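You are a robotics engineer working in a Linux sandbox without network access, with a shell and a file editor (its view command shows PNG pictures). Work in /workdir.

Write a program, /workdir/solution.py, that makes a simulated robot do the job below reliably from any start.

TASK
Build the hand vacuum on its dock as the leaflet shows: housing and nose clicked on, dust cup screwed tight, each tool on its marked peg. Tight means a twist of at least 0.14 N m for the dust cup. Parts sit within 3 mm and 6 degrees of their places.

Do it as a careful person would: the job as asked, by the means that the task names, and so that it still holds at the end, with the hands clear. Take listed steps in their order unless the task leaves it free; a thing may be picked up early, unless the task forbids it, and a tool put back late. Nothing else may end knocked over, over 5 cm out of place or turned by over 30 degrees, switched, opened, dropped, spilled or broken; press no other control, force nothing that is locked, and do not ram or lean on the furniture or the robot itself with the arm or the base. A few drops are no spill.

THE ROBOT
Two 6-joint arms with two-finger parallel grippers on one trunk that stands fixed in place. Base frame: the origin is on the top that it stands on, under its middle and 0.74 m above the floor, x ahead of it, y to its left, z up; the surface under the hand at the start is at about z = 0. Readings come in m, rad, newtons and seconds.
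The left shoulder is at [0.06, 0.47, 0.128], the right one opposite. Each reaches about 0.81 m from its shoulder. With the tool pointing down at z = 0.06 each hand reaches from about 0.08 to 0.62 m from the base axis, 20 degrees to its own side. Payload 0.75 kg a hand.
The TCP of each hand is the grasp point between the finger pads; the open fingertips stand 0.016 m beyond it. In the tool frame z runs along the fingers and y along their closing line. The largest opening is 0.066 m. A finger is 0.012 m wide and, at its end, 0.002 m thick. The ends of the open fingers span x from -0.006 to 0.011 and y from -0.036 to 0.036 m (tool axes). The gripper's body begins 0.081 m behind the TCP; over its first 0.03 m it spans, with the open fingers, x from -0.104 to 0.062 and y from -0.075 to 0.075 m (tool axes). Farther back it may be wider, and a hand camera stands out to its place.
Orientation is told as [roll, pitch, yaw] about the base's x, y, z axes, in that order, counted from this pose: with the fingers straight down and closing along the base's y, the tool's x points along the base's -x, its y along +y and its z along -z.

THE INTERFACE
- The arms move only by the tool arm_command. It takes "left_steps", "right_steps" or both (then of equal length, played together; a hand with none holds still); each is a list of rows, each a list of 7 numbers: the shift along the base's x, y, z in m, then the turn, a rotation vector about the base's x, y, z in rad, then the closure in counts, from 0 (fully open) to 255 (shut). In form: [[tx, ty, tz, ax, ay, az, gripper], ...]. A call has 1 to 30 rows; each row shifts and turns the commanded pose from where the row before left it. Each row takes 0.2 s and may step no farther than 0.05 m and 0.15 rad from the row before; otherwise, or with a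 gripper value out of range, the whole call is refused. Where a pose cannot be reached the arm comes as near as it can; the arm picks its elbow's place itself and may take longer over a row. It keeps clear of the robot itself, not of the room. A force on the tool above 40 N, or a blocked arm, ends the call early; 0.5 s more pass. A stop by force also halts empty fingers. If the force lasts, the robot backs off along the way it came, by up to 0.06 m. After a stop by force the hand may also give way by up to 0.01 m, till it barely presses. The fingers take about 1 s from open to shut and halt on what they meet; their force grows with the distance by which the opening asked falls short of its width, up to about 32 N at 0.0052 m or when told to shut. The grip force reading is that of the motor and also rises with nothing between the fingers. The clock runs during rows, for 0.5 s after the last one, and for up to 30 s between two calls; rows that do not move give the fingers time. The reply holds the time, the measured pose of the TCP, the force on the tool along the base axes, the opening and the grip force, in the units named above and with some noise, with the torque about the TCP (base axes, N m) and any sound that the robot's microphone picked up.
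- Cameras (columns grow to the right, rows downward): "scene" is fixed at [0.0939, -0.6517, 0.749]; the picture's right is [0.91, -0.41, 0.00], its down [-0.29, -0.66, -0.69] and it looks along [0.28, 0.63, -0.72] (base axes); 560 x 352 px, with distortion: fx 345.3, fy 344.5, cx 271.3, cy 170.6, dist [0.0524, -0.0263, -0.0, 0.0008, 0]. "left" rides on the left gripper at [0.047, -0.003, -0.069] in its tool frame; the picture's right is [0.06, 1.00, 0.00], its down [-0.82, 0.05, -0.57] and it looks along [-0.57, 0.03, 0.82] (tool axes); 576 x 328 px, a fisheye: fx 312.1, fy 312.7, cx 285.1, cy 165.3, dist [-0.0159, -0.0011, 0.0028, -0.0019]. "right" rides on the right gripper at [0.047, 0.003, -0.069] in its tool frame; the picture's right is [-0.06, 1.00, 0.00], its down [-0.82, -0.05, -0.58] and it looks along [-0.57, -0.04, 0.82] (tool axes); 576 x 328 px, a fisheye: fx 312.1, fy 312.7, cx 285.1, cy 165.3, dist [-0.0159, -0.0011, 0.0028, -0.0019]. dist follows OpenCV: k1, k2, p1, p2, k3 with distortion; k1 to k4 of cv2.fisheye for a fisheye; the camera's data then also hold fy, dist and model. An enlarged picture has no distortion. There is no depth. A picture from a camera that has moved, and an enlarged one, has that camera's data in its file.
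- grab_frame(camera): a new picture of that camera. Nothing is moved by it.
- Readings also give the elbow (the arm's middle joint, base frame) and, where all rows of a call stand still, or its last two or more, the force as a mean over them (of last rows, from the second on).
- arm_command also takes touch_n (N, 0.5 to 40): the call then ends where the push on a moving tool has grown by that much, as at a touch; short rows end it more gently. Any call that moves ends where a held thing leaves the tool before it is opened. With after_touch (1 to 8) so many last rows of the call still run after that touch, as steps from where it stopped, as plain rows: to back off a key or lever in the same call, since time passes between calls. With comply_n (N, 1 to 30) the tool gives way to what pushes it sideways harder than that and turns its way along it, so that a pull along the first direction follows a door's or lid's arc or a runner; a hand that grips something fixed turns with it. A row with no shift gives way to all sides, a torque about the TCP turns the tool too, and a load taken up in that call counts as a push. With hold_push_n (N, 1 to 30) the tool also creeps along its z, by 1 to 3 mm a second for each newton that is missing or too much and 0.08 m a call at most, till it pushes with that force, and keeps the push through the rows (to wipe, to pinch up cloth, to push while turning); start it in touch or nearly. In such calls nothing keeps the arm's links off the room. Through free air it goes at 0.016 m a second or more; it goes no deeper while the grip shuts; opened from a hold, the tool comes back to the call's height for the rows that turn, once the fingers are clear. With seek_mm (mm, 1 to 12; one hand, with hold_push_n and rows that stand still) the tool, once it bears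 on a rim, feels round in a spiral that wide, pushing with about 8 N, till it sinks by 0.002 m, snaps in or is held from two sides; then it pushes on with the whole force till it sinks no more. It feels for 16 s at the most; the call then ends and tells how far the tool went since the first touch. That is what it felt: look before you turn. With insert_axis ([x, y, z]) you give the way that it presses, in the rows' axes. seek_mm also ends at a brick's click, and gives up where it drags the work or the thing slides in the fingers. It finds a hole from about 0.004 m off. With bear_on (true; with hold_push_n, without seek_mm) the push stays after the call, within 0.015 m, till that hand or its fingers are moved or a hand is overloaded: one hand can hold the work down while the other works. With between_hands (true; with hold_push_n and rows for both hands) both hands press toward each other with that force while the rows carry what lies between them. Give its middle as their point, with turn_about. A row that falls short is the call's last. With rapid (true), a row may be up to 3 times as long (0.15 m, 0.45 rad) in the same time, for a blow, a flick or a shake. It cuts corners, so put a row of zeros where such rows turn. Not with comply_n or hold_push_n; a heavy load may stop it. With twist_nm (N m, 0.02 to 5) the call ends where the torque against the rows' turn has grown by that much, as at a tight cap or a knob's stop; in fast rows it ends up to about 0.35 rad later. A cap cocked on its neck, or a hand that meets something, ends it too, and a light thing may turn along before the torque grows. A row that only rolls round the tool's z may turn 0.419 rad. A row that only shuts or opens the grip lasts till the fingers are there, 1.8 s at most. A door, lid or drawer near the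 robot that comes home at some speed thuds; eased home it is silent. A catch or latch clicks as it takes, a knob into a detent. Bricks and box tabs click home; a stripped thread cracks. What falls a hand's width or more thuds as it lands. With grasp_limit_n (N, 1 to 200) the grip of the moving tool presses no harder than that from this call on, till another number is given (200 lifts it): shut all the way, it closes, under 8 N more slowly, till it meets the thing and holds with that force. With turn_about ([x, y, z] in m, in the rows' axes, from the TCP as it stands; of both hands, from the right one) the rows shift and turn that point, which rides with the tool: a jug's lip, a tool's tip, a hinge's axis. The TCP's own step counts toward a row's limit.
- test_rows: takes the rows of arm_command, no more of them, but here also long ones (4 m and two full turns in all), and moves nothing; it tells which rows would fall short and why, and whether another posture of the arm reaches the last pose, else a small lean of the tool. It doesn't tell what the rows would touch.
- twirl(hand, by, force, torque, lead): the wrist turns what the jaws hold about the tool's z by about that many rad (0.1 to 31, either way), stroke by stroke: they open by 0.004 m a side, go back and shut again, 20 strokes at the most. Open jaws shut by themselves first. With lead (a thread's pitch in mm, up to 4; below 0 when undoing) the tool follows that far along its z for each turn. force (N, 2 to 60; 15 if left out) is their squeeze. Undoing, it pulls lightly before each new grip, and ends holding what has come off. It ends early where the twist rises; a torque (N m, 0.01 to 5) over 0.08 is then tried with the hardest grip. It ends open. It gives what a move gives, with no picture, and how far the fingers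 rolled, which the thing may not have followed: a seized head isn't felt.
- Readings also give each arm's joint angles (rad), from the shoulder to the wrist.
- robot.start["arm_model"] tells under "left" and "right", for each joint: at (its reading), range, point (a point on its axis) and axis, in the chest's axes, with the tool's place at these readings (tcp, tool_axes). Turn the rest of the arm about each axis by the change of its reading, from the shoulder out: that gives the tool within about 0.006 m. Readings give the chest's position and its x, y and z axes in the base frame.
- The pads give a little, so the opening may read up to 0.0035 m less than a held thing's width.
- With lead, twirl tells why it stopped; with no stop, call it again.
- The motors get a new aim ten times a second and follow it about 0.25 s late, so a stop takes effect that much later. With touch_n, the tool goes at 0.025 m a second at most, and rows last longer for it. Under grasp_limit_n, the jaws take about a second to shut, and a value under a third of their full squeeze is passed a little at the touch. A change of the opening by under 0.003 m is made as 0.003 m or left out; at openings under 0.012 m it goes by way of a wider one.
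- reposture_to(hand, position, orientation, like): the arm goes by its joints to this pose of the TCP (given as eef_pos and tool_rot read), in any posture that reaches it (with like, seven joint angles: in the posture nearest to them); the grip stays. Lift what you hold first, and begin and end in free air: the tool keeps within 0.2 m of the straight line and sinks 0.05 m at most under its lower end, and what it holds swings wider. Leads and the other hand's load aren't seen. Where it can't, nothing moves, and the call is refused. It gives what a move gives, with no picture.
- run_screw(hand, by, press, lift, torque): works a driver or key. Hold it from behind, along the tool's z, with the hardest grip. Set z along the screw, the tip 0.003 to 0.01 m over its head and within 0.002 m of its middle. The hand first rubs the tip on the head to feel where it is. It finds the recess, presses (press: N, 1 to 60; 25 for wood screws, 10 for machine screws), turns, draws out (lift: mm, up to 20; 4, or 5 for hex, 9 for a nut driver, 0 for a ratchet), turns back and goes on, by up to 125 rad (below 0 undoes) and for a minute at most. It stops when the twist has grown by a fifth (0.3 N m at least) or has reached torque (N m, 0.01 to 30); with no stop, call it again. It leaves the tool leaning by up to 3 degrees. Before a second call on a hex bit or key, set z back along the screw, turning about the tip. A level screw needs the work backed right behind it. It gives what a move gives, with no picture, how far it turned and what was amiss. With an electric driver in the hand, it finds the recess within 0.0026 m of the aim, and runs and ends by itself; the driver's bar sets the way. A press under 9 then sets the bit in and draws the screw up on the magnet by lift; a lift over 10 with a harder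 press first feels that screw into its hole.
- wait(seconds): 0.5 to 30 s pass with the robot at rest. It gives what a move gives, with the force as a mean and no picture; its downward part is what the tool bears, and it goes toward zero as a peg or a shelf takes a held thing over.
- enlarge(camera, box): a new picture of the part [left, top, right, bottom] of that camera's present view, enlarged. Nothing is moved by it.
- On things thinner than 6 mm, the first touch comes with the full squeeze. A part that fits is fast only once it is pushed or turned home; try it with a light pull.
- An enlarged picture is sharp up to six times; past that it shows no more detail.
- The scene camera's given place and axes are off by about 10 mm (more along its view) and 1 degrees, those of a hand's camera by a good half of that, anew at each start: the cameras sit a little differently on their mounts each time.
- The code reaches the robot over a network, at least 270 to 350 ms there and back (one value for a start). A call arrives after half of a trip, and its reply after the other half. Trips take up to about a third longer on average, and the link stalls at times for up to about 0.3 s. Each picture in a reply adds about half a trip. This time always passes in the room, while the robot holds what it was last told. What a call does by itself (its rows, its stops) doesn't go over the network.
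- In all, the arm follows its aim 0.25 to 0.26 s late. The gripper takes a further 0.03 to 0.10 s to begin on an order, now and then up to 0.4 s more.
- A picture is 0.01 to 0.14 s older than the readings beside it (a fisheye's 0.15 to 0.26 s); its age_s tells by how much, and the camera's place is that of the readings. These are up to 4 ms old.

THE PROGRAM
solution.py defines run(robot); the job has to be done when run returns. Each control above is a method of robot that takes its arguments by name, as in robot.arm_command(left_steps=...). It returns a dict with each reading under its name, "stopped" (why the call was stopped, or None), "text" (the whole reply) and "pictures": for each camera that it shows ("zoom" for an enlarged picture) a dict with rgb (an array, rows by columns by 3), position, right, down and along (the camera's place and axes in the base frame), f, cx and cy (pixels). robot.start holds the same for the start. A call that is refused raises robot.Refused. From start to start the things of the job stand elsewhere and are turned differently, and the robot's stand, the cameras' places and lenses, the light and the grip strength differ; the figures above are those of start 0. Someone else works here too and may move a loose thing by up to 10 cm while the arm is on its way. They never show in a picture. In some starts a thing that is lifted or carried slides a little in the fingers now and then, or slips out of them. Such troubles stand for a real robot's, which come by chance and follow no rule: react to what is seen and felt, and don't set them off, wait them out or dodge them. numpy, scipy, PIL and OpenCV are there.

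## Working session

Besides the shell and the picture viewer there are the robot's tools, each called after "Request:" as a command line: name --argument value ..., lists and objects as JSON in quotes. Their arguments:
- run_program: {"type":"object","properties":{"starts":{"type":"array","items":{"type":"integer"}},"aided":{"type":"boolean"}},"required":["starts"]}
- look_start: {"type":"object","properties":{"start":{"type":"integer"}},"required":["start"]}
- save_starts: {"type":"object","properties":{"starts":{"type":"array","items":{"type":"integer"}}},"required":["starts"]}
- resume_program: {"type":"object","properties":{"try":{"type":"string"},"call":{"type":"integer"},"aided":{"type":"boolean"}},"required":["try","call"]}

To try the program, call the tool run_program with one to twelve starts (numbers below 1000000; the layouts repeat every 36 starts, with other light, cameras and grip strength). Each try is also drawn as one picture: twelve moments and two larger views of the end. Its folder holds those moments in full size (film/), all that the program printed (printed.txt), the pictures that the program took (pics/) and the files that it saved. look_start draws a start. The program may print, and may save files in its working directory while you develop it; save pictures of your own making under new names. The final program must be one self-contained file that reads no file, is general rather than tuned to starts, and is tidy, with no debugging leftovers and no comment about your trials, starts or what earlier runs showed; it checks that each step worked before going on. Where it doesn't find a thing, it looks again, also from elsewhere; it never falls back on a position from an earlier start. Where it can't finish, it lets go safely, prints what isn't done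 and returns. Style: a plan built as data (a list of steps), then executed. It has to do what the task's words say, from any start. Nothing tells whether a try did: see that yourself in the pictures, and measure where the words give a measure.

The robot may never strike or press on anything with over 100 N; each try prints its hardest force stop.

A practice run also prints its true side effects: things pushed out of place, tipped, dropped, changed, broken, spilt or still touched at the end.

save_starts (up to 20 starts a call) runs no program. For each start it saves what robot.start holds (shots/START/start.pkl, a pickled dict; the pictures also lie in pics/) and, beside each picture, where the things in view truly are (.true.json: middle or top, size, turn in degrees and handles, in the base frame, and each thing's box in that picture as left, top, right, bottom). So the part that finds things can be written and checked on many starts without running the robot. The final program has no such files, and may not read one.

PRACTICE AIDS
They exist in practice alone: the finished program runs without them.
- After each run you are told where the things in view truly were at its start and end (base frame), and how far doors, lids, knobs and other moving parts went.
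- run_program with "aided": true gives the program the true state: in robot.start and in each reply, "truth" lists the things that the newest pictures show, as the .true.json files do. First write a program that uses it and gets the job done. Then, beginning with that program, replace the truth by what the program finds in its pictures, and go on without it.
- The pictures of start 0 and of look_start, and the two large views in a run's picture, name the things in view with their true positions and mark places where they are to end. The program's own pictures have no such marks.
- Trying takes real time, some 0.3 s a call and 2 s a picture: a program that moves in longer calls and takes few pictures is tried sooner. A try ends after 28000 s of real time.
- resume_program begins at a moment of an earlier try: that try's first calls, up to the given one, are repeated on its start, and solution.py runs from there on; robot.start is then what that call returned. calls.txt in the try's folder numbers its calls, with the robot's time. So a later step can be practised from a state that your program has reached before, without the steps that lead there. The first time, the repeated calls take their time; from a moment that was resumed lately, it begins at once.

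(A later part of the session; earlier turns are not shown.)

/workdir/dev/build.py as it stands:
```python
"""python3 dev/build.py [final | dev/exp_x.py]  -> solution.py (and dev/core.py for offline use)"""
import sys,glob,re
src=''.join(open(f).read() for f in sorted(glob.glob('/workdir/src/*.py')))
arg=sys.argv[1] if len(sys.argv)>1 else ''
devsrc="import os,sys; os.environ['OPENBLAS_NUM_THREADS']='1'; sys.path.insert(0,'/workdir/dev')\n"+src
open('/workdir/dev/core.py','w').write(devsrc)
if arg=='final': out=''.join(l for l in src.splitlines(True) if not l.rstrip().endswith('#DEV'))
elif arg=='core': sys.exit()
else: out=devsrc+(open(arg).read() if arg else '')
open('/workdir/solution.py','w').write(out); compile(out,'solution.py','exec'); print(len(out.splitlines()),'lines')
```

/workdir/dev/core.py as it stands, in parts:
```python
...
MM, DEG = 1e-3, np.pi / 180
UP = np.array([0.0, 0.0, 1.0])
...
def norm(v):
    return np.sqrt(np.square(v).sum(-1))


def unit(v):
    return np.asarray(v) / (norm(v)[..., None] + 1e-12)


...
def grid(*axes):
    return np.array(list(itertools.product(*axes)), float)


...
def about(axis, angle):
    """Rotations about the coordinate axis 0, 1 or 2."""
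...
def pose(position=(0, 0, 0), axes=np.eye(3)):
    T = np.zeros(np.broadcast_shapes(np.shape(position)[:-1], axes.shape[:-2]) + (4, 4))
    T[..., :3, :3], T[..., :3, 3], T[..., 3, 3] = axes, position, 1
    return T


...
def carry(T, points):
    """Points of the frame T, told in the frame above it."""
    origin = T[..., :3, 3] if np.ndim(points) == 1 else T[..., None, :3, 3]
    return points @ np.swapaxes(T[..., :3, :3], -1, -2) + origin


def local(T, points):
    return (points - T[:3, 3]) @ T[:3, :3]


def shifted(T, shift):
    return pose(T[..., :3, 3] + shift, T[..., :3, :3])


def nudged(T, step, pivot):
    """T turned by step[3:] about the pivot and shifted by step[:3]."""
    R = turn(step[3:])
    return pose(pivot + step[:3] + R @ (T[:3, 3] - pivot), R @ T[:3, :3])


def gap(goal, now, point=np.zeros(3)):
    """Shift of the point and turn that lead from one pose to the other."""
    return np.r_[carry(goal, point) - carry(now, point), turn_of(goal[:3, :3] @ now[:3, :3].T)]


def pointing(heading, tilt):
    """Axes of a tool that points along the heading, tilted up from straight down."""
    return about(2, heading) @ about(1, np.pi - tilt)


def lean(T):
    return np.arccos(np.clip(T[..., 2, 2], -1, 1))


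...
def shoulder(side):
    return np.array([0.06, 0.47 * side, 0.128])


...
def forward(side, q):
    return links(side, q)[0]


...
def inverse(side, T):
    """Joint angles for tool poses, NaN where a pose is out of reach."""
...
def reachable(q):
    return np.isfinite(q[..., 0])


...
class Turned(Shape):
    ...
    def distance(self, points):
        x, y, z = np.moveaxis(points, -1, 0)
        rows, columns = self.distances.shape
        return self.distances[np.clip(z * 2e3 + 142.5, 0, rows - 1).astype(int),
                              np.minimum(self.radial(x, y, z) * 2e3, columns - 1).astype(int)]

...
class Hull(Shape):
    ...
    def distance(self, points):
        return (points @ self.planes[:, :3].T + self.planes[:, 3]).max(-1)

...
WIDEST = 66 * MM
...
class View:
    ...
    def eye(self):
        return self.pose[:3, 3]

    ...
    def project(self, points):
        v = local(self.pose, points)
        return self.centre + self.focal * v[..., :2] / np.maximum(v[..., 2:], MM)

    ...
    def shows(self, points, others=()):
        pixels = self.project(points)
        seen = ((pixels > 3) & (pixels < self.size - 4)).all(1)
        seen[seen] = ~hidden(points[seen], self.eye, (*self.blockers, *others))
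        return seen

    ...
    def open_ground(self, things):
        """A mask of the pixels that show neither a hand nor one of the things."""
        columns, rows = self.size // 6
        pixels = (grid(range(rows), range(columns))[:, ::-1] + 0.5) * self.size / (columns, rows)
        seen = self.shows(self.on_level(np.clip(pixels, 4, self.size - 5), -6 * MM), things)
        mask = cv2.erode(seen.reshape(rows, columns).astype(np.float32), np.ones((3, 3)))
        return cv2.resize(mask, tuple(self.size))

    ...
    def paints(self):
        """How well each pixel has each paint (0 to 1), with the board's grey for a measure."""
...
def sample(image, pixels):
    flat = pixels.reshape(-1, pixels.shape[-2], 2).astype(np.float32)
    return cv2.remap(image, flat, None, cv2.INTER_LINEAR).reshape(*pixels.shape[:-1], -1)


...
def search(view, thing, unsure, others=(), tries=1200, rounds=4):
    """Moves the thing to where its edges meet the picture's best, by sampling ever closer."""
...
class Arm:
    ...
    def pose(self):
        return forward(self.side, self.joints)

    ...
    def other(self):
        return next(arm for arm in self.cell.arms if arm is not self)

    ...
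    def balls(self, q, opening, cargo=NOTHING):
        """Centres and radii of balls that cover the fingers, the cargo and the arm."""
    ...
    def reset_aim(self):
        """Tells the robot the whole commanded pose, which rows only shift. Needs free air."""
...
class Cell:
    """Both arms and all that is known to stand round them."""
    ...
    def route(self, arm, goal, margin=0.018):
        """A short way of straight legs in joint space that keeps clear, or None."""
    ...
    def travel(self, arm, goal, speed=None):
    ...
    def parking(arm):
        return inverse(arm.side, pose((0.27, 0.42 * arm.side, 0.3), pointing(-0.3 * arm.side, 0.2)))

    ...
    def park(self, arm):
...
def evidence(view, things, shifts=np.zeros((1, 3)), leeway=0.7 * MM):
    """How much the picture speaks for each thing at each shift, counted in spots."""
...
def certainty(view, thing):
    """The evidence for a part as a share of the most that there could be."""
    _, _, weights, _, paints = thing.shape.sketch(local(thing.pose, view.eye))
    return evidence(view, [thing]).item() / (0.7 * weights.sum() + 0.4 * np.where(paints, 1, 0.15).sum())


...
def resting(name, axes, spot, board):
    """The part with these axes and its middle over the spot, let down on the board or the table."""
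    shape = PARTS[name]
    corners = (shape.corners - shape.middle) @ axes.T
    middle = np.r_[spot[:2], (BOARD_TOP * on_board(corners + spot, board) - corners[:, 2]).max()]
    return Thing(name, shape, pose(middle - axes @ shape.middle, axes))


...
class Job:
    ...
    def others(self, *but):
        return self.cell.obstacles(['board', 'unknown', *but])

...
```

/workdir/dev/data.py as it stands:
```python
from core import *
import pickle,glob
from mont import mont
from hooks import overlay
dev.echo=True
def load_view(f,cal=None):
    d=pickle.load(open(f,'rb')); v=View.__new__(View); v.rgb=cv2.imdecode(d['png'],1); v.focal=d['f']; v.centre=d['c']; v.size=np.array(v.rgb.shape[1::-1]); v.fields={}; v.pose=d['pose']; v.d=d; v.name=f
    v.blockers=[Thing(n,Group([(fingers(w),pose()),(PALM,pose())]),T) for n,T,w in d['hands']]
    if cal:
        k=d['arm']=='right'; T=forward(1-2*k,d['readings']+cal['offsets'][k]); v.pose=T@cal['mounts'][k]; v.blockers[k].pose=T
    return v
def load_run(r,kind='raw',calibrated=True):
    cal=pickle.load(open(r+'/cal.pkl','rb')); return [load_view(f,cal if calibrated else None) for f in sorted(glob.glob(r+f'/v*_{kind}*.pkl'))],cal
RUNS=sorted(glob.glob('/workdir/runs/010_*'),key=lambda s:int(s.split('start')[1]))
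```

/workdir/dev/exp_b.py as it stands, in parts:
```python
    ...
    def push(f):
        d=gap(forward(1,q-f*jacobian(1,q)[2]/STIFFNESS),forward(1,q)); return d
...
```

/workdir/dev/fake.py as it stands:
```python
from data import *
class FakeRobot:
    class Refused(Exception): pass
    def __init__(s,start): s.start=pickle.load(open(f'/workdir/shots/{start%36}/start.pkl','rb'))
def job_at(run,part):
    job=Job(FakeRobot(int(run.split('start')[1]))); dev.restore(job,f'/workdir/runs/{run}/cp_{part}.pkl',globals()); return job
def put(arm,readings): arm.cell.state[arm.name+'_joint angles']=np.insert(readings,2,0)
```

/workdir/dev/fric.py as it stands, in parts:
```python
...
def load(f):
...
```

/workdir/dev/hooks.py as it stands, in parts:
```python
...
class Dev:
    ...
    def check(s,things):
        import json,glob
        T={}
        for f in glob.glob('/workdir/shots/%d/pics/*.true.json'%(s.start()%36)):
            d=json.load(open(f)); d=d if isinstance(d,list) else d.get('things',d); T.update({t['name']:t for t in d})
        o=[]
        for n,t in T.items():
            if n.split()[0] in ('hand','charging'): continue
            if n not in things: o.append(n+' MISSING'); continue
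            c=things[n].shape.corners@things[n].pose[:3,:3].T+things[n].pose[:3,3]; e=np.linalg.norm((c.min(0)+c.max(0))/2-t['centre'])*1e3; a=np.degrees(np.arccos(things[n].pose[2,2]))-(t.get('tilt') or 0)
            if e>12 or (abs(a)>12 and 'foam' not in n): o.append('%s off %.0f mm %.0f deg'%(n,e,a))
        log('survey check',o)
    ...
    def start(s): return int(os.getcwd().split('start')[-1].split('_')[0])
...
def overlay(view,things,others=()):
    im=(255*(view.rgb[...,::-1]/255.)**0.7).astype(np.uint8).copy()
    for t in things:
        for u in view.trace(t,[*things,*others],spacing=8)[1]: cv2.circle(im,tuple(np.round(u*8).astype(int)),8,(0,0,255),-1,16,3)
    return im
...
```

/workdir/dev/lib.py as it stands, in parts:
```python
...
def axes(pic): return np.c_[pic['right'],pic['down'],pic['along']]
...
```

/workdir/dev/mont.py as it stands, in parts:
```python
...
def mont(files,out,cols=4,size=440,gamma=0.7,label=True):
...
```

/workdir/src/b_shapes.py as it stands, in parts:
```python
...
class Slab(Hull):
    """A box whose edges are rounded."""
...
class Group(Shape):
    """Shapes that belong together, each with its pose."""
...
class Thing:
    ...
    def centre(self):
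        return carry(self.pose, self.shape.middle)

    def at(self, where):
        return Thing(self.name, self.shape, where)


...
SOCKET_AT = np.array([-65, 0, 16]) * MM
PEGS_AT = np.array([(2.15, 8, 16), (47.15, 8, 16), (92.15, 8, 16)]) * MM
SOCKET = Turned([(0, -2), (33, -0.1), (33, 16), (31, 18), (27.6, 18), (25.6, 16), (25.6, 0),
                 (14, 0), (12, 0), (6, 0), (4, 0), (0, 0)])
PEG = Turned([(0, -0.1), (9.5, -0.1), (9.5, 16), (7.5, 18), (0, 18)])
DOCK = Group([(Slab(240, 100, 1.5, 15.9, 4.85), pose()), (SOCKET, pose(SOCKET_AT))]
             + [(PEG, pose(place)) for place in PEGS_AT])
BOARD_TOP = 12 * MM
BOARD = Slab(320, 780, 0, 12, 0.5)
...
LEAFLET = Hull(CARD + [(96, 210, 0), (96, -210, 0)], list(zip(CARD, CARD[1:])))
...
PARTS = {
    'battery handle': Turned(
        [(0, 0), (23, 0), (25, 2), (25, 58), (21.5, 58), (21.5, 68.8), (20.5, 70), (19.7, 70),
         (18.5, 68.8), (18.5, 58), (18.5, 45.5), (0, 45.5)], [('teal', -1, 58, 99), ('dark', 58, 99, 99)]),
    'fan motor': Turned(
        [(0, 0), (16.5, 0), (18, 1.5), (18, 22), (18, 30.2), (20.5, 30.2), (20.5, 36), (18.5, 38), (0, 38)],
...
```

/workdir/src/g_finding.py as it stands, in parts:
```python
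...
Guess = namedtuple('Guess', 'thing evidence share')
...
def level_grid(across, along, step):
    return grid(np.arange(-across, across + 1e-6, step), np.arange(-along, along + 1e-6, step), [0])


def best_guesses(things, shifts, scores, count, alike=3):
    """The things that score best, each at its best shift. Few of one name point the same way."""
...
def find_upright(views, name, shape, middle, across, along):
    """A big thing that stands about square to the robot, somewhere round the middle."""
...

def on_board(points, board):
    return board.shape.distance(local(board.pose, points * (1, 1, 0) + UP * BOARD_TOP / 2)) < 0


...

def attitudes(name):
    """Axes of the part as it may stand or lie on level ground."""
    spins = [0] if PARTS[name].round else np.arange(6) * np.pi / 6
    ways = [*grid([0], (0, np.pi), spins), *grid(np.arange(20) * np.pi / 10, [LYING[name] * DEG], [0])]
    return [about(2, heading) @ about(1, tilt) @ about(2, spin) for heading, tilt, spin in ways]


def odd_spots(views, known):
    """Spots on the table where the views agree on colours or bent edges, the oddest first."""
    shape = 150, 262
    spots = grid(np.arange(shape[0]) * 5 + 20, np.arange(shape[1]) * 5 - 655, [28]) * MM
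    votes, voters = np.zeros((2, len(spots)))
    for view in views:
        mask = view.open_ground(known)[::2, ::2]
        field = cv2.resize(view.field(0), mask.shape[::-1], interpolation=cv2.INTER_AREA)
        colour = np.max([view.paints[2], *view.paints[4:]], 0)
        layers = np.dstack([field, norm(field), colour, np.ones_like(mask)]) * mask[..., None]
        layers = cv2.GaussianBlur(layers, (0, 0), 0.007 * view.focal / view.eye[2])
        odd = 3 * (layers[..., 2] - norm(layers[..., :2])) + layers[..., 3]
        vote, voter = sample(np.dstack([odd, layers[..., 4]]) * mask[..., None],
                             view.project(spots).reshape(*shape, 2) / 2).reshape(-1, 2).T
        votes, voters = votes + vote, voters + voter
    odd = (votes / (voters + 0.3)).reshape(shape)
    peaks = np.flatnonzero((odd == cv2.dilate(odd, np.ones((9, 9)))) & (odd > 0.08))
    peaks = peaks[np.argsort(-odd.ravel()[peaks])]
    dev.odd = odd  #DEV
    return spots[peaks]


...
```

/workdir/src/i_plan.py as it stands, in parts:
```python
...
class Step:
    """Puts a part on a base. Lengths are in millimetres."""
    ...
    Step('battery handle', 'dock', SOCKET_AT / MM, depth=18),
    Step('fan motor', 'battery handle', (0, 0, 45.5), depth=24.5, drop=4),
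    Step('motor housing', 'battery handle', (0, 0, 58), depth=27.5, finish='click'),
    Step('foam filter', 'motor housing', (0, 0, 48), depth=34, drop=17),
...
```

```bash
cd /workdir
sed -i 's/np.degrees(np.arccos(things\[n\].pose\[2,2\]))/np.degrees(np.arccos(np.clip(things[n].pose[2,2],-1,1)))/' dev/hooks.py
python3 - <<'E'
import re
p='/workdir/src/b_shapes.py'; s=open(p).read()
s=s.replace("(18.5, 68.8), (18.5, 58), (18.5, 45.5), (0, 45.5)]","(18.5, 68.8), (18.5, 58), (0, 58)]")
open(p,'w').write(s)
p='/workdir/src/i_plan.py'; s=open(p).read()
s=s.replace("Step('fan motor', 'battery handle', (0, 0, 45.5), depth=24.5, drop=4)","Step('fan motor', 'battery handle', (0, 0, 58), depth=12)").replace("depth=27.5, finish","depth=38, finish")
open(p,'w').write(s)
E
python3 dev/build.py core; cat dev/t_find.py | head -60; cat > tmp/r.py <<'E'
import sys; sys.path.insert(0,'/workdir/dev')
from fake import *
job=job_at('011_start13','battery_handle'); cal=dict(offsets=[a.offsets for a in job.arms],mounts=[a.mount for a in job.arms])
views=[load_view(f,cal) for f in sorted(glob.glob('runs/011_start13/v*raw.pkl'))]
ims=[]
for name,xy in (('fan motor',(0.2,-0.063)),('mesh shroud',(0.2,-0.063)),('mesh shroud',(0.2,0.018))):
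    t=resting(name,np.eye(3),np.array([*xy,0.03]),job.things['board']); sh=grid(*[np.arange(-4,5)*0.002]*2,[0])
    vs=[v for v in views if v.shows(t.centre[None])[0]]
    sc=sum(evidence(v,[t],sh,1.5*MM) for v in vs); t=t.at(shifted(t.pose,sh[sc.argmax()]))
    print(name,t.centre,[(v.name[-12:-8],int(evidence(v,[t]).item()),round(certainty(v,t),2)) for v in vs])
    for v in vs[:6]:
        u=v.project(t.centre[None])[0].astype(int); im=cv2.copyMakeBorder(overlay(v,[t]),60,60,60,60,0); ims.append(im[u[1]:u[1]+120,u[0]:u[0]+120])
mont(ims,'tmp/a.png',6,300,1)
E
python3 tmp/r.py
```

```text
from data import *
import sys,time
gt=pickle.load(open('/workdir/tmp/gt.pkl','rb'))
mode=sys.argv[1]; sel=[int(a) for a in sys.argv[2:]]
for r in RUNS:
    st=int(r.split('start')[1])
    if sel and st not in sel: continue
    dev.echo=True
    if mode=='dock':
        raw,cal=load_run(r,calibrated=False)
        for vs in (raw[:6],raw[6:]):
            t0=time.process_time(); sc,v,d=find_dock(vs[::-1]); print(st,round(sc,1),(gap(d.pose,cal['dock'])*np.repeat([1e3,1/DEG],3)).round(0),round(time.process_time()-t0,1))
        continue
    raw,cal=load_run(r); T=cal['truth']; t0=time.process_time()
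    board,s1=find_upright(raw,'board',BOARD,(0.33,0,0),0.06,0.14); leaf,s2=find_upright(raw,'leaflet',LEAFLET,board.pose[:3,3]+(0.28,0,0),0.06,0.14)
    print(st,(board.pose[:2,3]-T['hand vacuum board']['centre'][:2])*1e3,(leaf.pose[:2,3]-T['hand vacuum leaflet']['centre'][:2])*1e3,round(time.process_time()-t0,1))
    if mode=='big': continue
    known=[Thing('dock',DOCK,cal['dock']),leaf]+[Thing('foot', ARM_FOOT, pose((x, y, 0))) for x, y in ((0.06, 0.47), (0.06, -0.47), (-0.05, 0))]
    import core
    if not sel: core.log=lambda *a:None
    t0=time.process_time(); parts=find_parts(raw,list(PARTS),known,board); res=[]
    for n in PARTS:
        t=[p for p in parts if p.name==n]; g=Thing(n,PARTS[n],gt[r][n][0])
        if not t: res.append(n[:5]+' MISSING'); continue
        t=t[0]; e=norm(t.centre-g.centre)*1e3; a=np.degrees(np.arccos(np.clip(t.pose[:3,2]@g.pose[:3,2],-1,1)))
        a=min(a,180-a) if 'foam' in n else a; res.append('%s %d %.2f'%(n[:5],*t.score)+(' BAD(%.0fmm %.0fdeg)'%(e,a) if e>10 or a>13 else ''))
    print('  ',', '.join(res),'| %.0f s'%(time.process_time()-t0),flush=True)
    if sel:
        mont([overlay(v,parts+[board,leaf]) for v in raw],'/workdir/tmp/a.png',4,400,gamma=1); cv2.imwrite('/workdir/tmp/b.png',cv2.resize(np.clip(dev.odd*400,0,255).astype(np.uint8)[::-1,::-1],None,fx=4,fy=4))
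fan motor [ 0.2   -0.063  0.031] [('v007', 26, np.float64(0.67)), ('v008', 8, np.float64(0.23)), ('v017', 27, np.float64(0.81)), ('v018', 12, np.float64(0.37))]
mesh shroud [ 0.2   -0.067  0.038] [('v007', 0, np.float64(0.02)), ('v017', 16, np.float64(0.45)), ('v018', 16, np.float64(0.56))]
mesh shroud [0.192 0.016 0.038] [('v007', 20, np.float64(0.54)), ('v008', 20, np.float64(0.6)), ('v017', 15, np.float64(0.4))]
```

View /workdir/tmp/a.png

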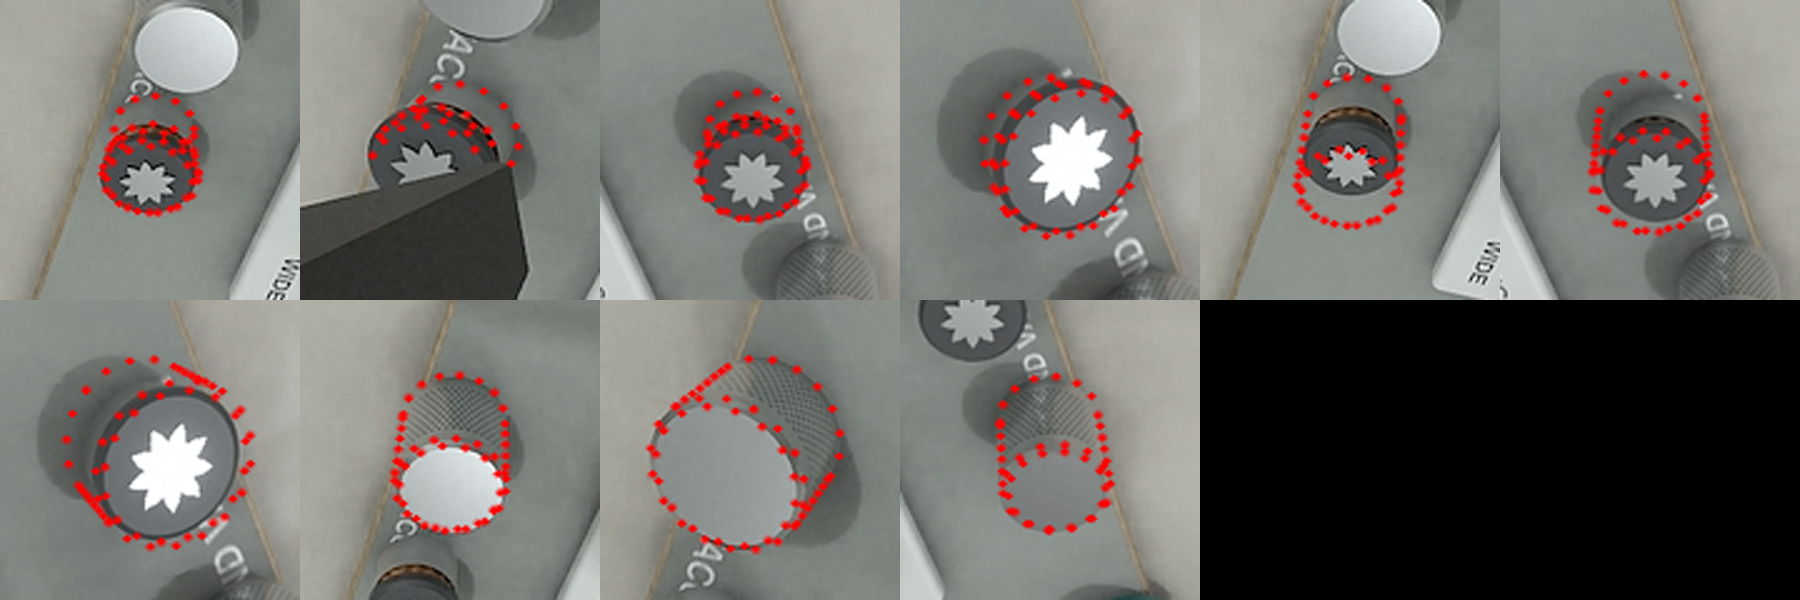

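```bash
cd /workdir && cat > dev/exp_b.py <<'E'

def run(robot):
    import pickle
    cell=Cell(robot); rng=np.random.default_rng(dev.start()); out=[]
    for arm in cell.arms: arm.reset_aim(); cell.park(arm)
    L,R=cell.arms; cell.things.clear()
    for phase in (0,1):
      if phase: cell.travel(R,inverse(-1,pose((0.35,-0.05,0.13),pointing(0.9,[0.5,1.1][dev.start()%2])))); R.reset_aim(); L.reset_aim()
      n=0
      while n<(170,90)[phase]:
        arm=L if phase else cell.arms[n%2]
        p=rng.uniform((0.08,-0.15,0.03),(0.5,0.55,0.25))*(1,arm.side,1) if not phase else rng.uniform((0.27,-0.1,0.08),(0.43,0.08,0.25))
        T=pose(p,pointing(rng.uniform(-np.pi,np.pi),rng.uniform(0,1.3))@about(2,rng.choice([0,np.pi])+rng.normal()*0.2)); q=inverse(arm.side,T)
        if not reachable(q): continue
        qs=np.linspace(arm.aim,q,31); Ts=forward(arm.side,qs)
        rows=[[*gap(b,a).tolist(),0] for a,b in zip(Ts,Ts[1:])]
        try: r=robot.test_rows(**{arm.name+'_steps':rows})
        except robot.Refused as e: continue
        out.append((phase,arm.side,qs,arm.other.joints,r['text'])); n+=1
    pickle.dump(out,open('scan.pkl','wb'))
E
python3 dev/build.py dev/exp_b.py
```

```text
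1730 lines
```

Request:
run_program --starts '[4,13]'

```text
start 4: the program ran to its end; ended at 85 s after 267 calls; force stops 0; side effects: none; picture: runs/014_start4/film.png
truly, at the start (base frame, m): charging dock middle [0.344, -0.036, 0.029], turned 177.0 degrees; battery handle middle [0.211, 0.111, 0.047], turned 17.0 degrees; fan motor middle [0.258, 0.373, 0.032], turned 52.0 degrees; foam filter middle [0.321, 0.137, 0.023], turned 9.0 degrees; pleated filter middle [0.42, 0.397, 0.03], turned -105.0 degrees; mesh shroud middle [0.262, -0.185, 0.038], turned 75.0 degrees; slot nozzle middle [0.423, -0.139, 0.055], turned -14.0 degrees; dusting brush middle [0.389, -0.233, 0.038], turned 36.0 degrees; wide nozzle middle [0.475, -0.334, 0.041], turned -147.0 degrees; motor housing middle [0.447, 0.33, 0.037], turned 123.0 degrees; dust cup middle [0.177, -0.249, 0.037], turned 162.0 degrees; nose cone middle [0.299, -0.333, 0.03], turned 13.0 degrees; hand vacuum board middle [0.335, 0.02, 0.006], turned -90.0 degrees; hand vacuum leaflet middle [0.61, 0.027, 0.133], turned -89.0 degrees
truly, at the end (base frame, m): charging dock middle [0.344, -0.036, 0.029], turned 177.0 degrees; battery handle middle [0.211, 0.111, 0.047], turned 17.0 degrees; fan motor middle [0.258, 0.373, 0.032], turned 52.0 degrees; foam filter middle [0.321, 0.137, 0.023], turned 9.0 degrees; pleated filter middle [0.42, 0.397, 0.03], turned -105.0 degrees; mesh shroud middle [0.262, -0.185, 0.038], turned 75.0 degrees; slot nozzle middle [0.423, -0.139, 0.055], turned -14.0 degrees; dusting brush middle [0.389, -0.233, 0.038], turned 36.0 degrees; wide nozzle middle [0.475, -0.334, 0.041], turned -147.0 degrees; motor housing middle [0.447, 0.33,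 0.037], turned 123.0 degrees; dust cup middle [0.177, -0.249, 0.037], turned 162.0 degrees; nose cone middle [0.299, -0.333, 0.03], turned 13.0 degrees; hand vacuum board middle [0.335, 0.02, 0.006], turned -90.0 degrees; hand vacuum leaflet middle [0.61, 0.027, 0.133], turned -89.0 degrees

start 13: the program ran to its end; ended at 103 s after 267 calls; force stops 0; side effects: none; picture: runs/014_start13/film.png
truly, at the start (base frame, m): charging dock middle [0.315, -0.03, 0.029], turned -90.0 degrees; battery handle middle [0.189, 0.148, 0.047], turned -29.0 degrees; fan motor middle [0.2, -0.063, 0.032], turned -28.0 degrees; foam filter middle [0.403, 0.064, 0.023], turned -162.0 degrees; pleated filter middle [0.482, 0.248, 0.03], turned -98.0 degrees; mesh shroud middle [0.193, 0.015, 0.038], turned -107.0 degrees; slot nozzle middle [0.463, -0.034, 0.055], turned 54.0 degrees; dusting brush middle [0.314, -0.314, 0.038], turned -124.0 degrees; wide nozzle middle [0.429, -0.312, 0.041], turned 71.0 degrees; motor housing middle [0.352, 0.282, 0.037], turned 34.0 degrees; dust cup middle [0.239, -0.374, 0.037], turned 154.0 degrees; nose cone middle [0.354, -0.412, 0.03], turned -115.0 degrees; hand vacuum board middle [0.335, -0.03, 0.006], turned -90.0 degrees; hand vacuum leaflet middle [0.607, -0.074, 0.133], turned -90.0 degrees
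truly, at the end (base frame, m): charging dock middle [0.315, -0.03, 0.029], turned -90.0 degrees; battery handle middle [0.189, 0.148, 0.047], turned -29.0 degrees; fan motor middle [0.2, -0.063, 0.032], turned -28.0 degrees; foam filter middle [0.403, 0.064, 0.023], turned -162.0 degrees; pleated filter middle [0.482, 0.248, 0.03], turned -98.0 degrees; mesh shroud middle [0.193, 0.015, 0.038], turned -107.0 degrees; slot nozzle middle [0.463, -0.034, 0.055], turned 54.0 degrees; dusting brush middle [0.314, -0.314, 0.038], turned -124.0 degrees; wide nozzle middle [0.429, -0.312, 0.041], turned 71.0 degrees; motor housing middle [0.352, 0.282, 0.037], turned 34.0 degrees; dust cup middle [0.239, -0.374, 0.037], turned 154.0 degrees; nose cone middle [0.354, -0.412, 0.03], turned -115.0 degrees; hand vacuum board middle [0.335, -0.03, 0.006], turned -90.0 degrees; hand vacuum leaflet middle [0.607, -0.074, 0.133], turned -90.0 degrees
```

```bash
cd /workdir && cat > tmp/r.py <<'E'
import sys; sys.path.insert(0,'/workdir/dev')
from fake import *
import re,collections
out=sum([pickle.load(open(f,'rb')) for f in glob.glob('runs/014_*/scan.pkl')],[])
print(collections.Counter((o[0],re.sub(r'[\d.]+(, \d+)*','#',o[4].replace('left','X').replace('right','X'))[:170]) for o in out).most_common(20))
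E
python3 tmp/r.py
```

```text
[((0, 'every row is in reach'), 324), ((1, 'every row is in reach'), 143), ((1, 'X hand would fall short: row # (row #: the arm would meet the other arm; short by # m and # rad; no clear posture reaches the last pose from here; it does with the tool t'), 25), ((1, 'X hand would fall short: row # (row #: the arm would meet the other arm; short by # m and # rad; another posture of the arm reaches the last pose)'), 11), ((0, "X hand would fall short: row # (row #: the arm would meet the robot's body; short by # m and # rad; no clear posture reaches the last pose from here)"), 9), ((0, "X hand would fall short: row # (row #: the arm would meet the robot's body; short by # m and # rad; no clear posture reaches the last pose from here; it does with the too"), 7), ((1, 'X hand would fall short: row # (row #: the arm would meet the other arm; short by # m and # rad; no clear posture reaches the last pose from here)'), 1)]
```

```bash
cd /workdir && cat > tmp/r.py <<'E'
import sys; sys.path.insert(0,'/workdir/dev')
from fake import *
import re,collections
out=sum([pickle.load(open(f,'rb')) for f in glob.glob('runs/014_*/scan.pkl')],[])
cell=Cell(FakeRobot(4)); cell.things.clear(); ok=[]
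def feats(arm,q):
    c,r=arm.balls(q,WIDEST); o,s=arm.other.balls(arm.other.joints,WIDEST); s=np.maximum(s,0.008)
    own=norm(c[:,-10:-7]-c[:,-15,None]).min(1)-0.06
    oth=(np.array([cdist(x,o) for x in c])-s-r[:,None]).min((1,2))-0.01
    feet=[(f.shape.distance(local(f.pose,c[:,:-3]))-r[:-3]).min(1) for f in cell.feet]
    up=(np.array([cdist(x[:-10],x[-5:]) for x in c])-r[:-10,None]-0.042).min((1,2))
    return np.c_[own,oth,np.min(feet[:2],0),feet[2],up]*1e3
good=[]
for ph,side,qs,oq,txt in out:
    arm=cell.arms[side<0]; put(arm.other,oq); m=re.search(r'\(row (\d+): the arm would meet the (\w+)',txt); F=feats(arm,qs)
    if m: k=int(m[1]); good.append(F[:k]); print(m[2][:5],qs[k].round(2),forward(side,qs[k])[:3,3].round(2),F[k].round(0),F[k-1].round(0)) if ph==0 else ok.append((round(F[k,1]),round(F[k-1,1])))
    else: good.append(F)
good=np.vstack(good); print(sorted(ok)); print(np.sort(good,0)[:6].round(0))
print(feats(cell.arms[0],np.array([[ 1.1866,-0.0436,2.1534,-0.2472,1.4497,2.5776]])))
E
python3 tmp/r.py
```

```text
robot [-0.78 -0.65  2.69  0.47  1.53 -1.99] [0.17 0.45 0.1 ] [ 56. 717. -33.  85.  -5.] [ 60. 723. -25.  86.   3.]
robot [ 0.91 -0.64  2.58  0.12  1.37 -2.56] [ 0.11 -0.36  0.1 ] [ 43. 654.  -2.  87.  32.] [ 45. 649.  -1.  91.  35.]
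robot [-1.88 -0.67  2.5  -0.01  1.9  -0.22] [ 0.05 -0.51  0.16] [ 95. 645. -26.  93.  -1.] [ 96. 645. -21.  93.   5.]
robot [ 1.31 -0.57  2.57 -0.14  1.29  2.38] [ 0.12 -0.35  0.09] [ 52. 629.   6.  84.  39.] [ 55. 626.   9.  87.  43.]
robot [ 2.17 -0.3   2.48 -0.38  1.93  2.42] [0.08 0.38 0.16] [ 22. 658. -18.  90.  15.] [ 26. 643. -16.  93.  19.]
robot [ 0.31 -1.23  2.65 -0.    1.67 -0.06] [ 0.1  -0.46  0.13] [104. 747. -31.  84.   3.] [104. 744. -26.  85.   7.]
robot [ 1.34 -0.95  2.74 -0.45  1.39  1.59] [0.16 0.41 0.1 ] [ 78. 692. -28.  87.   5.] [ 80. 688. -24.  90.  10.]
robot [-0.5  -0.76  2.6   0.17  1.45 -1.88] [ 0.16 -0.49  0.11] [ 64. 750. -22.  93.  11.] [ 67. 748. -14.  93.  20.]
robot [ 1.   -0.11  2.78 -1.09  1.28 -0.73] [0.26 0.47 0.07] [106. 661.  -3.  45.  48.] [106. 653.  12.  46.  49.]
robot [ 0.59 -0.39  2.63 -0.13  0.96  1.91] [ 0.21 -0.39  0.04] [ 81. 680.  15.  71.  50.] [ 83. 678.  23.  72.  55.]
robot [-0.04 -0.34  2.84  0.93  1.25 -2.3 ] [0.15 0.32 0.07] [ 57. 689. -13.  72.  19.] [ 59. 685.  -8.  75.  24.]
robot [ 1.58 -0.53  2.67 -0.49  1.22 -0.89] [0.15 0.35 0.08] [104. 638.  -7.  77.  29.] [104. 633.  -2.  80.  35.]
robot [ 0.84 -0.38  2.6  -0.42  1.6   2.52] [0.17 0.47 0.11] [ 33. 639. -17.  83.  17.] [ 36. 637. -11.  84.  22.]
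robot [-0.42 -0.62  2.45  0.1   2.01 -2.7 ] [0.1  0.47 0.18] [ -5. 766.  -8.  93.  -0.] [  3. 763.  -3.  93.   4.]
robot [ 0.74 -0.43  2.63 -0.74  2.   -0.84] [ 0.16 -0.54  0.19] [ 81. 658.  18.  82.  12.] [ 82. 656.  18.  83.  15.]
robot [-0.02  0.19  2.36 -0.28  1.49 -0.07] [0.19 0.53 0.04] [109. 768.  -2.  43.  96.] [109. 767.   7.  45. 101.]
[(-60, -38), (-50, -44), (-47, -47), (-45, -29), (-44, -43), (-39, -37), (-38, -44), (-38, -28), (-37, -40), (-34, -41), (-34, -18), (-33, -33), (-31, -19), (-30, -16), (-28, -21), (-27, -27), (-26, -22), (-26, -22), (-26, -7), (-25, -20), (-25, -8), (-23, -28), (-22, -19), (-22, -16), (-21, -20), (-21, -11), (-21, -3), (-21, -2), (-20, -37), (-20, 1), (-19, -14), (-19, -6), (-18, -33), (-18, -17), (-15, -6), (-12, 7), (-9, 6)]
[[-20. -53. -31. -25.   2.]
 [-13. -47. -26. -24.   3.]
 [-12. -47. -25. -10.   4.]
 [-11. -44. -24.  -6.   5.]
 [ -6. -44. -24.   1.   5.]
 [ -4. -44. -21.   7.   7.]]
[[ 38.4861 187.3844  29.      85.2543 131.4289]]
```

```bash
cd /workdir && cat >> tmp/r.py <<'E'
print('----')
job=job_at('011_start18','battery_handle'); L,R=job.arms; cell=job.cell
put(L,np.array([0.51,-0.689,2.457,0.18,1.208,-0.878])); put(R,cell.parking(R)); L.offsets*=0
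way=cell.route(L,np.array([1.1866,-0.0436,2.1534,-0.2472,1.4497,2.5776])); print(way)
way=np.vstack([L.joints,way]); qs=np.vstack([np.linspace(a,b,12) for a,b in zip(way,way[1:])]); print(np.c_[feats(L,qs).round(0),forward(1,qs)[:,:3,3]])
E
python3 tmp/r.py | sed -n '/----/,$p'; sed -n 50,64p runs/011_start18/calls.txt
```

```text
----
[[ 1.1866 -0.1191  2.0534 -0.2457  1.62    2.5348]
 [ 1.1866 -0.0436  2.1534 -0.2472  1.4497  2.5776]]
[[104.     608.      29.      93.      90.       0.2037   0.3513   0.1446]
 [110.     603.      29.      93.     104.       0.202    0.347    0.1447]
 [113.     602.      29.      93.     105.       0.2006   0.3424   0.1449]
 [113.     605.      29.      93.     109.       0.1996   0.3376   0.1452]
 [110.     608.      29.      93.     119.       0.1987   0.3324   0.1455]
 [105.     594.      29.      93.     118.       0.198    0.3267   0.1458]
 [ 97.     583.      29.      93.     114.       0.1974   0.3203   0.1463]
 [ 86.     564.      29.      93.     118.       0.1966   0.3134   0.1467]
 [ 73.     543.      29.      93.     123.       0.1956   0.3057   0.1472]
 [ 59.     523.      29.      93.     127.       0.1943   0.2973   0.1478]
 [ 44.     504.      29.      93.     135.       0.1924   0.2882   0.1483]
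 [ 31.     485.      29.      93.     136.       0.1898   0.2784   0.1487]
 [ 31.     485.      29.      93.     136.       0.1898   0.2784   0.1487]
 [ 32.     485.      29.      93.     136.       0.19     0.2781   0.1441]
 [ 32.     486.      29.      93.     135.       0.1902   0.2779   0.1395]
 [ 33.     486.      29.      93.     135.       0.1903   0.2777   0.1349]
 [ 34.     487.      29.      93.     134.       0.1904   0.2776   0.1303]
 [ 34.     487.      29.      93.     134.       0.1904   0.2775   0.1258]
 [ 35.     488.      29.      93.     133.       0.1904   0.2775   0.1212]
 [ 36.     489.      29.      92.     133.       0.1904   0.2776   0.1167]
 [ 36.     490.      29.      89.     133.       0.1903   0.2777   0.1122]
 [ 37.     491.      29.      87.     133.       0.1902   0.2779   0.1077]
 [ 38.     492.      29.      86.     132.       0.19     0.2781   0.1032]
 [ 38.     493.      29.      85.     131.       0.1898   0.2784   0.0987]]
50 89.5 s arm_command
51 89.9 s enlarge
52 96.4 s arm_command
53 96.8 s enlarge
54 102.2 s arm_command
55 136.7 s arm_command
56 137.0 s enlarge
57 140.6 s arm_command
58 140.9 s enlarge
59 148.7 s arm_command
60 150.2 s arm_command
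61 150.6 s enlarge
62 153.1 s arm_command
63 155.0 s arm_command
```

```bash
cd /workdir && python3 - <<'E'
p='src/g_finding.py'; s=open(p).read()
a=s.index("def on_board("); b=s.index("def attitudes(")
s=s[:a]+'''def ground(points, floors):
    """The height of the table, the board or the dock's plate under each point."""
    height = np.zeros(points.shape[:-1])
    for floor in floors:
        slab = PLATE if floor.shape is DOCK else floor.shape
        over = slab.distance(local(floor.pose, points) * (1, 1, 0) + slab.middle) < 0
        height = np.maximum(height, over * (floor.pose[2, 3] + slab.corners[:, 2].max()))
    return height


def resting(name, axes, spot, floors):
    """The part with these axes and its middle over the spot, let down on the ground."""
    shape = PARTS[name]
    corners = (shape.corners - shape.middle) @ axes.T
    middle = np.r_[spot[:2], (ground(corners + spot, floors) - corners[:, 2]).max()]
    return Thing(name, shape, pose(middle - axes @ shape.middle, axes))


'''+s[b:]
a=s.index("def odd_spots(")
s=s[:a]+'''TABLE_ROWS, TABLE_COLUMNS = 126, 262
TABLE = grid(np.arange(TABLE_ROWS) * 5 + 20, np.arange(TABLE_COLUMNS) * 5 - 655, [28]) * MM


def peaks(values, least):
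    """The spots of the table where the values peak, the highest first."""
    values = values.reshape(TABLE_ROWS, TABLE_COLUMNS).astype(np.float32)
    found = np.flatnonzero((values == cv2.dilate(values, np.ones((9, 9)))) & (values > least))
    return list(TABLE[found[np.argsort(-values.ravel()[found])]])


def odd_spots(views, known):
    """Spots where the views agree on colours or bent edges that no known thing accounts for."""
    votes, voters = np.zeros((2, len(TABLE)))
    for view in views:
        mask = view.open_ground(known)[::2, ::2]
        field = cv2.resize(view.field(0), mask.shape[::-1], interpolation=cv2.INTER_AREA)
        colour = np.max([view.paints[2], *view.paints[4:]], 0)
        layers = np.dstack([field, norm(field), colour, np.ones_like(mask)]) * mask[..., None]
        layers = cv2.GaussianBlur(layers, (0, 0), 0.007 * view.focal / view.eye[2])
        odd = 3 * (layers[..., 2] - norm(layers[..., :2])) + layers[..., 3]
        pixels = view.project(TABLE).reshape(TABLE_ROWS, TABLE_COLUMNS, 2) / 2
        vote, voter = sample(np.dstack([odd, layers[..., 4]]) * mask[..., None], pixels).reshape(-1, 2).T
        votes, voters = votes + vote, voters + voter
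    return peaks(votes / (voters + 0.3), 0.08)


def likely_spots(views, name, known, floors):
    """Spots where the part, standing or lying, would fit the views best."""
    things = [resting(name, axes, np.zeros(3), ()) for axes in attitudes(name)[::2]]
    shifts = TABLE * (1, 1, 0) + np.outer(ground(TABLE, floors), UP)
    scores, voters = np.zeros((len(things), len(TABLE))), np.zeros(len(TABLE))
    for view in views:
        seen = view.shows(shifts + 0.025 * UP, known)
        if seen.any():
            scores[:, seen] += evidence(view, things, shifts[seen], 4 * MM)
        voters += seen
    return peaks(scores.max(0) / (voters + 1), 0)


def overlap(thing, others):
    """How deep the thing reaches into any of the others."""
    points = carry(thing.pose, np.vstack([thing.shape.corners, thing.shape.middle]))
    return -min(other.shape.distance(local(other.pose, points)).min() for other in others)


def refine(views, thing, level):
    """Shifts and turns a part in ever smaller steps to where the views speak most for it."""
    turns = np.vstack([np.zeros(3), UP, -UP] if level else [np.zeros(3), np.eye(3), -np.eye(3)])
    for step in np.array([4, 2.5, 1.5, 1]) * MM:
        tries = [thing.at(nudged(thing.pose, np.r_[0, 0, 0, vector], thing.centre))
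                 for vector in turns * 1.4 * step / thing.shape.radius]
        nudges = grid(*[np.arange(-2, 3)] * 3) * step * (1, 1, 0.3 if level else 0.8)
        scores = sum(evidence(view, tries, nudges, 0.7 * step) for view in views)
        thing, = best_guesses(tries, nudges, scores, 1)
    return Guess(thing, scores.max() / len(views), np.mean([certainty(view, thing) for view in views]))


def explain(views, spot, names, known, floors):
    """The parts that may lie at the spot, the likeliest first."""
    around = spot + level_grid(0.03, 0.03, 0.02)
    worth = [view.shows(around, known).mean() ** 3 * min(unit(view.eye - spot)[2], 0.85)
             / norm(view.eye - spot) for view in views]
    views = [views[k] for k in np.argsort(worth)[::-1][:5] if worth[k] > 0.2 * max(worth)]
    if not views:
        return []
    ways = level_grid(0.048, 0.048, 0.048)
    slope = np.cross(ground(spot + ways, floors) @ ways, UP).round(6)
    things = [resting(name, axes, spot, floors) for name in names for axes in attitudes(name)]
    if slope.any():
        tip = np.r_[0, 0, 0, 19 * DEG * unit(slope)]
        things += [thing.at(nudged(thing.pose, tip, thing.centre)) for thing in things]
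    shifts = level_grid(0.036, 0.036, 0.004)
    scores = sum(evidence(view, things, shifts, 3 * MM) for view in views[:3])
    things = best_guesses(things, shifts, scores, 8, alike=2)
    if not slope.any():
        things = [resting(thing.name, thing.pose[:3, :3], thing.centre, floors) for thing in things]
    guesses = [refine(views, thing, level=not slope.any()) for thing in things]
    return ranked(guess for guess in guesses if overlap(guess.thing, known) < 10 * MM)


def ranked(guesses):
    return sorted(guesses, key=lambda guess: -guess.evidence)


def find_parts(views, names, known, floors):
    """Finds as many of the named parts as it can: the plain ones first, then the rest among them."""
    found = {}
    for least in (0.45, 0.25):
        left, taken = [name for name in names if name not in found], [*known, *found.values()]
        spots = odd_spots(views, taken)[:len(left) + 3] if left else []
        if least < 0.45:
            spots += [spot for name in left for spot in likely_spots(views, name, taken, floors)[:2]]
        guesses = []
        for k, spot in enumerate(spots):
            if all(norm(spot - other) > 0.02 for other in spots[:k]):
                own = explain(views, spot, left, taken, floors)  #DEV
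                log('  spot', spot[:2], [(g.thing.name.split()[0], int(g.evidence), round(float(g.share), 2), int(lean(g.thing.pose) / DEG)) for g in own[:5]])  #DEV
                guesses += own; continue  #DEV
                guesses += explain(views, spot, left, taken, floors)
        for thing, strength, share in ranked(guesses):
            if thing.name in left and overlap(thing, taken) < 10 * MM:
                left.remove(thing.name)
                taken.append(thing)
                thing.score = strength, share  #DEV
                if share > least:
                    found[thing.name] = thing
    return found
'''
open(p,'w').write(s)
p='src/b_shapes.py'; s=open(p).read()
s=s.replace("""DOCK = Group([(Slab(240, 100, 1.5, 15.9, 4.85), pose()), (SOCKET, pose(SOCKET_AT))]
             + [(PEG, pose(place)) for place in PEGS_AT])""","""PLATE = Slab(240, 100, 1.5, 15.9, 4.85)
DOCK = Group([(PLATE, pose()), (SOCKET, pose(SOCKET_AT))] + [(PEG, pose(place)) for place in PEGS_AT])""")
open(p,'w').write(s)
E
cat > dev/t_find.py <<'E'
"""python3 dev/t_find.py RUNGLOB...   finder on saved surveys vs. the saved truth"""
from fake import *
import sys,time,json,core
def truth(st):
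    T={}
    for f in glob.glob('/workdir/shots/%d/pics/*.true.json'%(st%36)):
        d=json.load(open(f)); d=d if isinstance(d,list) else d.get('things',d); T.update({t['name']:t for t in d})
    return T
runs=sorted(sum([glob.glob('/workdir/runs/'+a) for a in sys.argv[1:]],[]))
if len(runs)>1: core.log=lambda *a:None
for r in runs:
    st=int(r.split('start')[1]); T=truth(st)
    if '010_' in r: raw,cal=load_run(r); dock=cal['dock']
    else:
        job=job_at(r.split('/')[-1],'battery_handle'); cal=dict(offsets=[a.offsets for a in job.arms],mounts=[a.mount for a in job.arms]); dock=job.things['dock'].pose
        raw=[load_view(f,cal) for f in sorted(glob.glob(r+'/v*raw.pkl'))[:12]]
    board,s1=find_upright(raw,'board',BOARD,(0.33,0,0),0.06,0.14); leaf,s2=find_upright(raw,'leaflet',LEAFLET,board.pose[:3,3]+(0.28,0,0),0.06,0.14)
    known=[Thing('dock',DOCK,dock),leaf]+Cell(FakeRobot(st)).feet
    t0=time.process_time(); parts=find_parts(raw,list(PARTS),known,[board,known[0]]); res=[]
    for n in PARTS:
        if n not in parts: res.append(n[:5]+' MISSING'); continue
        t=parts[n]; e=a=0
        if n in T:
            c=carry(t.pose,t.shape.corners); e=norm((c.min(0)+c.max(0))/2-T[n]['centre'])*1e3; a=lean(t.pose)/DEG-(T[n].get('tilt') or 0)
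        res.append('%s %.2f'%(n[:4],t.score[1])+(' BAD(%.0fmm %.0fdeg)'%(e,a) if e>14 or (abs(a)>13 and 'foam' not in n) else ''))
    print(st,', '.join(res),'| %.0f s'%(time.process_time()-t0),flush=True)
    if len(runs)==1: mont([overlay(v,[*parts.values(),board,leaf]) for v in raw],'/workdir/tmp/a.png',4,400,gamma=1)
E
python3 dev/build.py core; cd dev; (python3 t_find.py '011_*' '010_start[367]' 010_start35 > ../tmp/f1.txt 2>&1 &) ; python3 t_find.py '010_start[12]?' > ../tmp/f2.txt 2>&1; sleep 20; cat ../tmp/f1.txt ../tmp/f2.txt
```

```text
3 batt 0.69, fan  0.52, moto 0.60, foam 0.91, plea 0.64, mesh 0.64, dust 0.66, nose 0.50, slot 0.77, dust 0.68, wide 0.80 | 34 s
35 batt 0.48, fan  0.27 BAD(11mm 76deg), moto 0.57, foam 0.62, plea 0.55, mesh 0.54, dust 0.48, nose 0.52, slot 0.67, dust 0.70, wide 0.63 | 50 s
6 batt 0.69, fan  0.73, moto 0.64, foam 0.94, plea 0.71, mesh 0.48, dust 0.51, nose 0.54, slot 0.76, dust 0.66, wide 0.82 | 24 s
7 batt 0.64, fan  0.52, moto 0.53, foam 0.95, plea 0.78, mesh 0.56, dust 0.66, nose 0.55, slot 0.48 BAD(233mm 68deg), dust 0.69, wide 0.82 | 45 s
1 batt 0.71, fan  0.60, moto 0.70, foam 0.89, plea 0.75, mesh 0.69, dust 0.63, nose 0.63, slot 0.72, dust 0.73, wide 0.82 | 26 s
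13 batt 0.72, fan  0.53, moto 0.66, foam 0.93, plea 0.73, mesh 0.55, dust 0.74, nose 0.52, slot 0.75, dust 0.63, wide 0.82 | 35 s
18 batt 0.68, fan  0.53 BAD(3mm 20deg), moto 0.62, foam 0.92, plea 0.64, mesh 0.48, dust 0.69, nose 0.55, slot 0.77, dust 0.71, wide 0.83 | 28 s
4 batt 0.63, fan  0.71, moto 0.60, foam 0.89, plea 0.65, mesh 0.43 BAD(211mm 90deg), dust 0.65, nose 0.55, slot 0.79, dust 0.71, wide 0.76 | 27 s
10 batt 0.65, fan  0.71, moto 0.63, foam 0.93, plea 0.72, mesh 0.47, dust 0.70, nose 0.56, slot 0.77, dust 0.65, wide 0.75 | 40 s
14 batt 0.70, fan  0.56, moto 0.70 BAD(15mm 1deg), foam 0.90, plea 0.67, mesh 0.50, dust 0.67, nose 0.52, slot 0.78, dust 0.74, wide 0.76 | 29 s
17 batt 0.70, fan  0.56, moto 0.64, foam 0.86, plea 0.52, mesh 0.42, dust 0.62, nose 0.45, slot 0.73, dust 0.66, wide 0.77 | 42 s
21 batt 0.66, fan  0.26, moto 0.61 BAD(14mm 0deg), foam 0.91, plea 0.59, mesh 0.42 BAD(183mm 65deg), dust 0.61, nose 0.52, slot 0.72, dust 0.65, wide 0.79 | 35 s
25 batt 0.69, fan  0.62, moto 0.61, foam 0.87, plea 0.53, mesh 0.62, dust 0.64, nose 0.42, slot 0.78, dust 0.69, wide 0.73 | 26 s
26 batt 0.77, fan  0.74, moto 0.67, foam 0.91, plea 0.66, mesh 0.47, dust 0.59, nose 0.56, slot 0.78, dust 0.69, wide 0.73 | 18 s
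28 batt 0.63, fan  0.57, moto 0.62, foam 0.88, plea 0.68, mesh 0.50, dust 0.60, nose 0.41, slot 0.76, dust 0.57, wide 0.70 | 31 s
29 batt 0.70 BAD(15mm 0deg), fan  0.55, moto 0.59, foam 0.91, plea 0.58, mesh 0.53, dust 0.69, nose 0.38, slot 0.77, dust 0.71, wide 0.82 | 26 s
```

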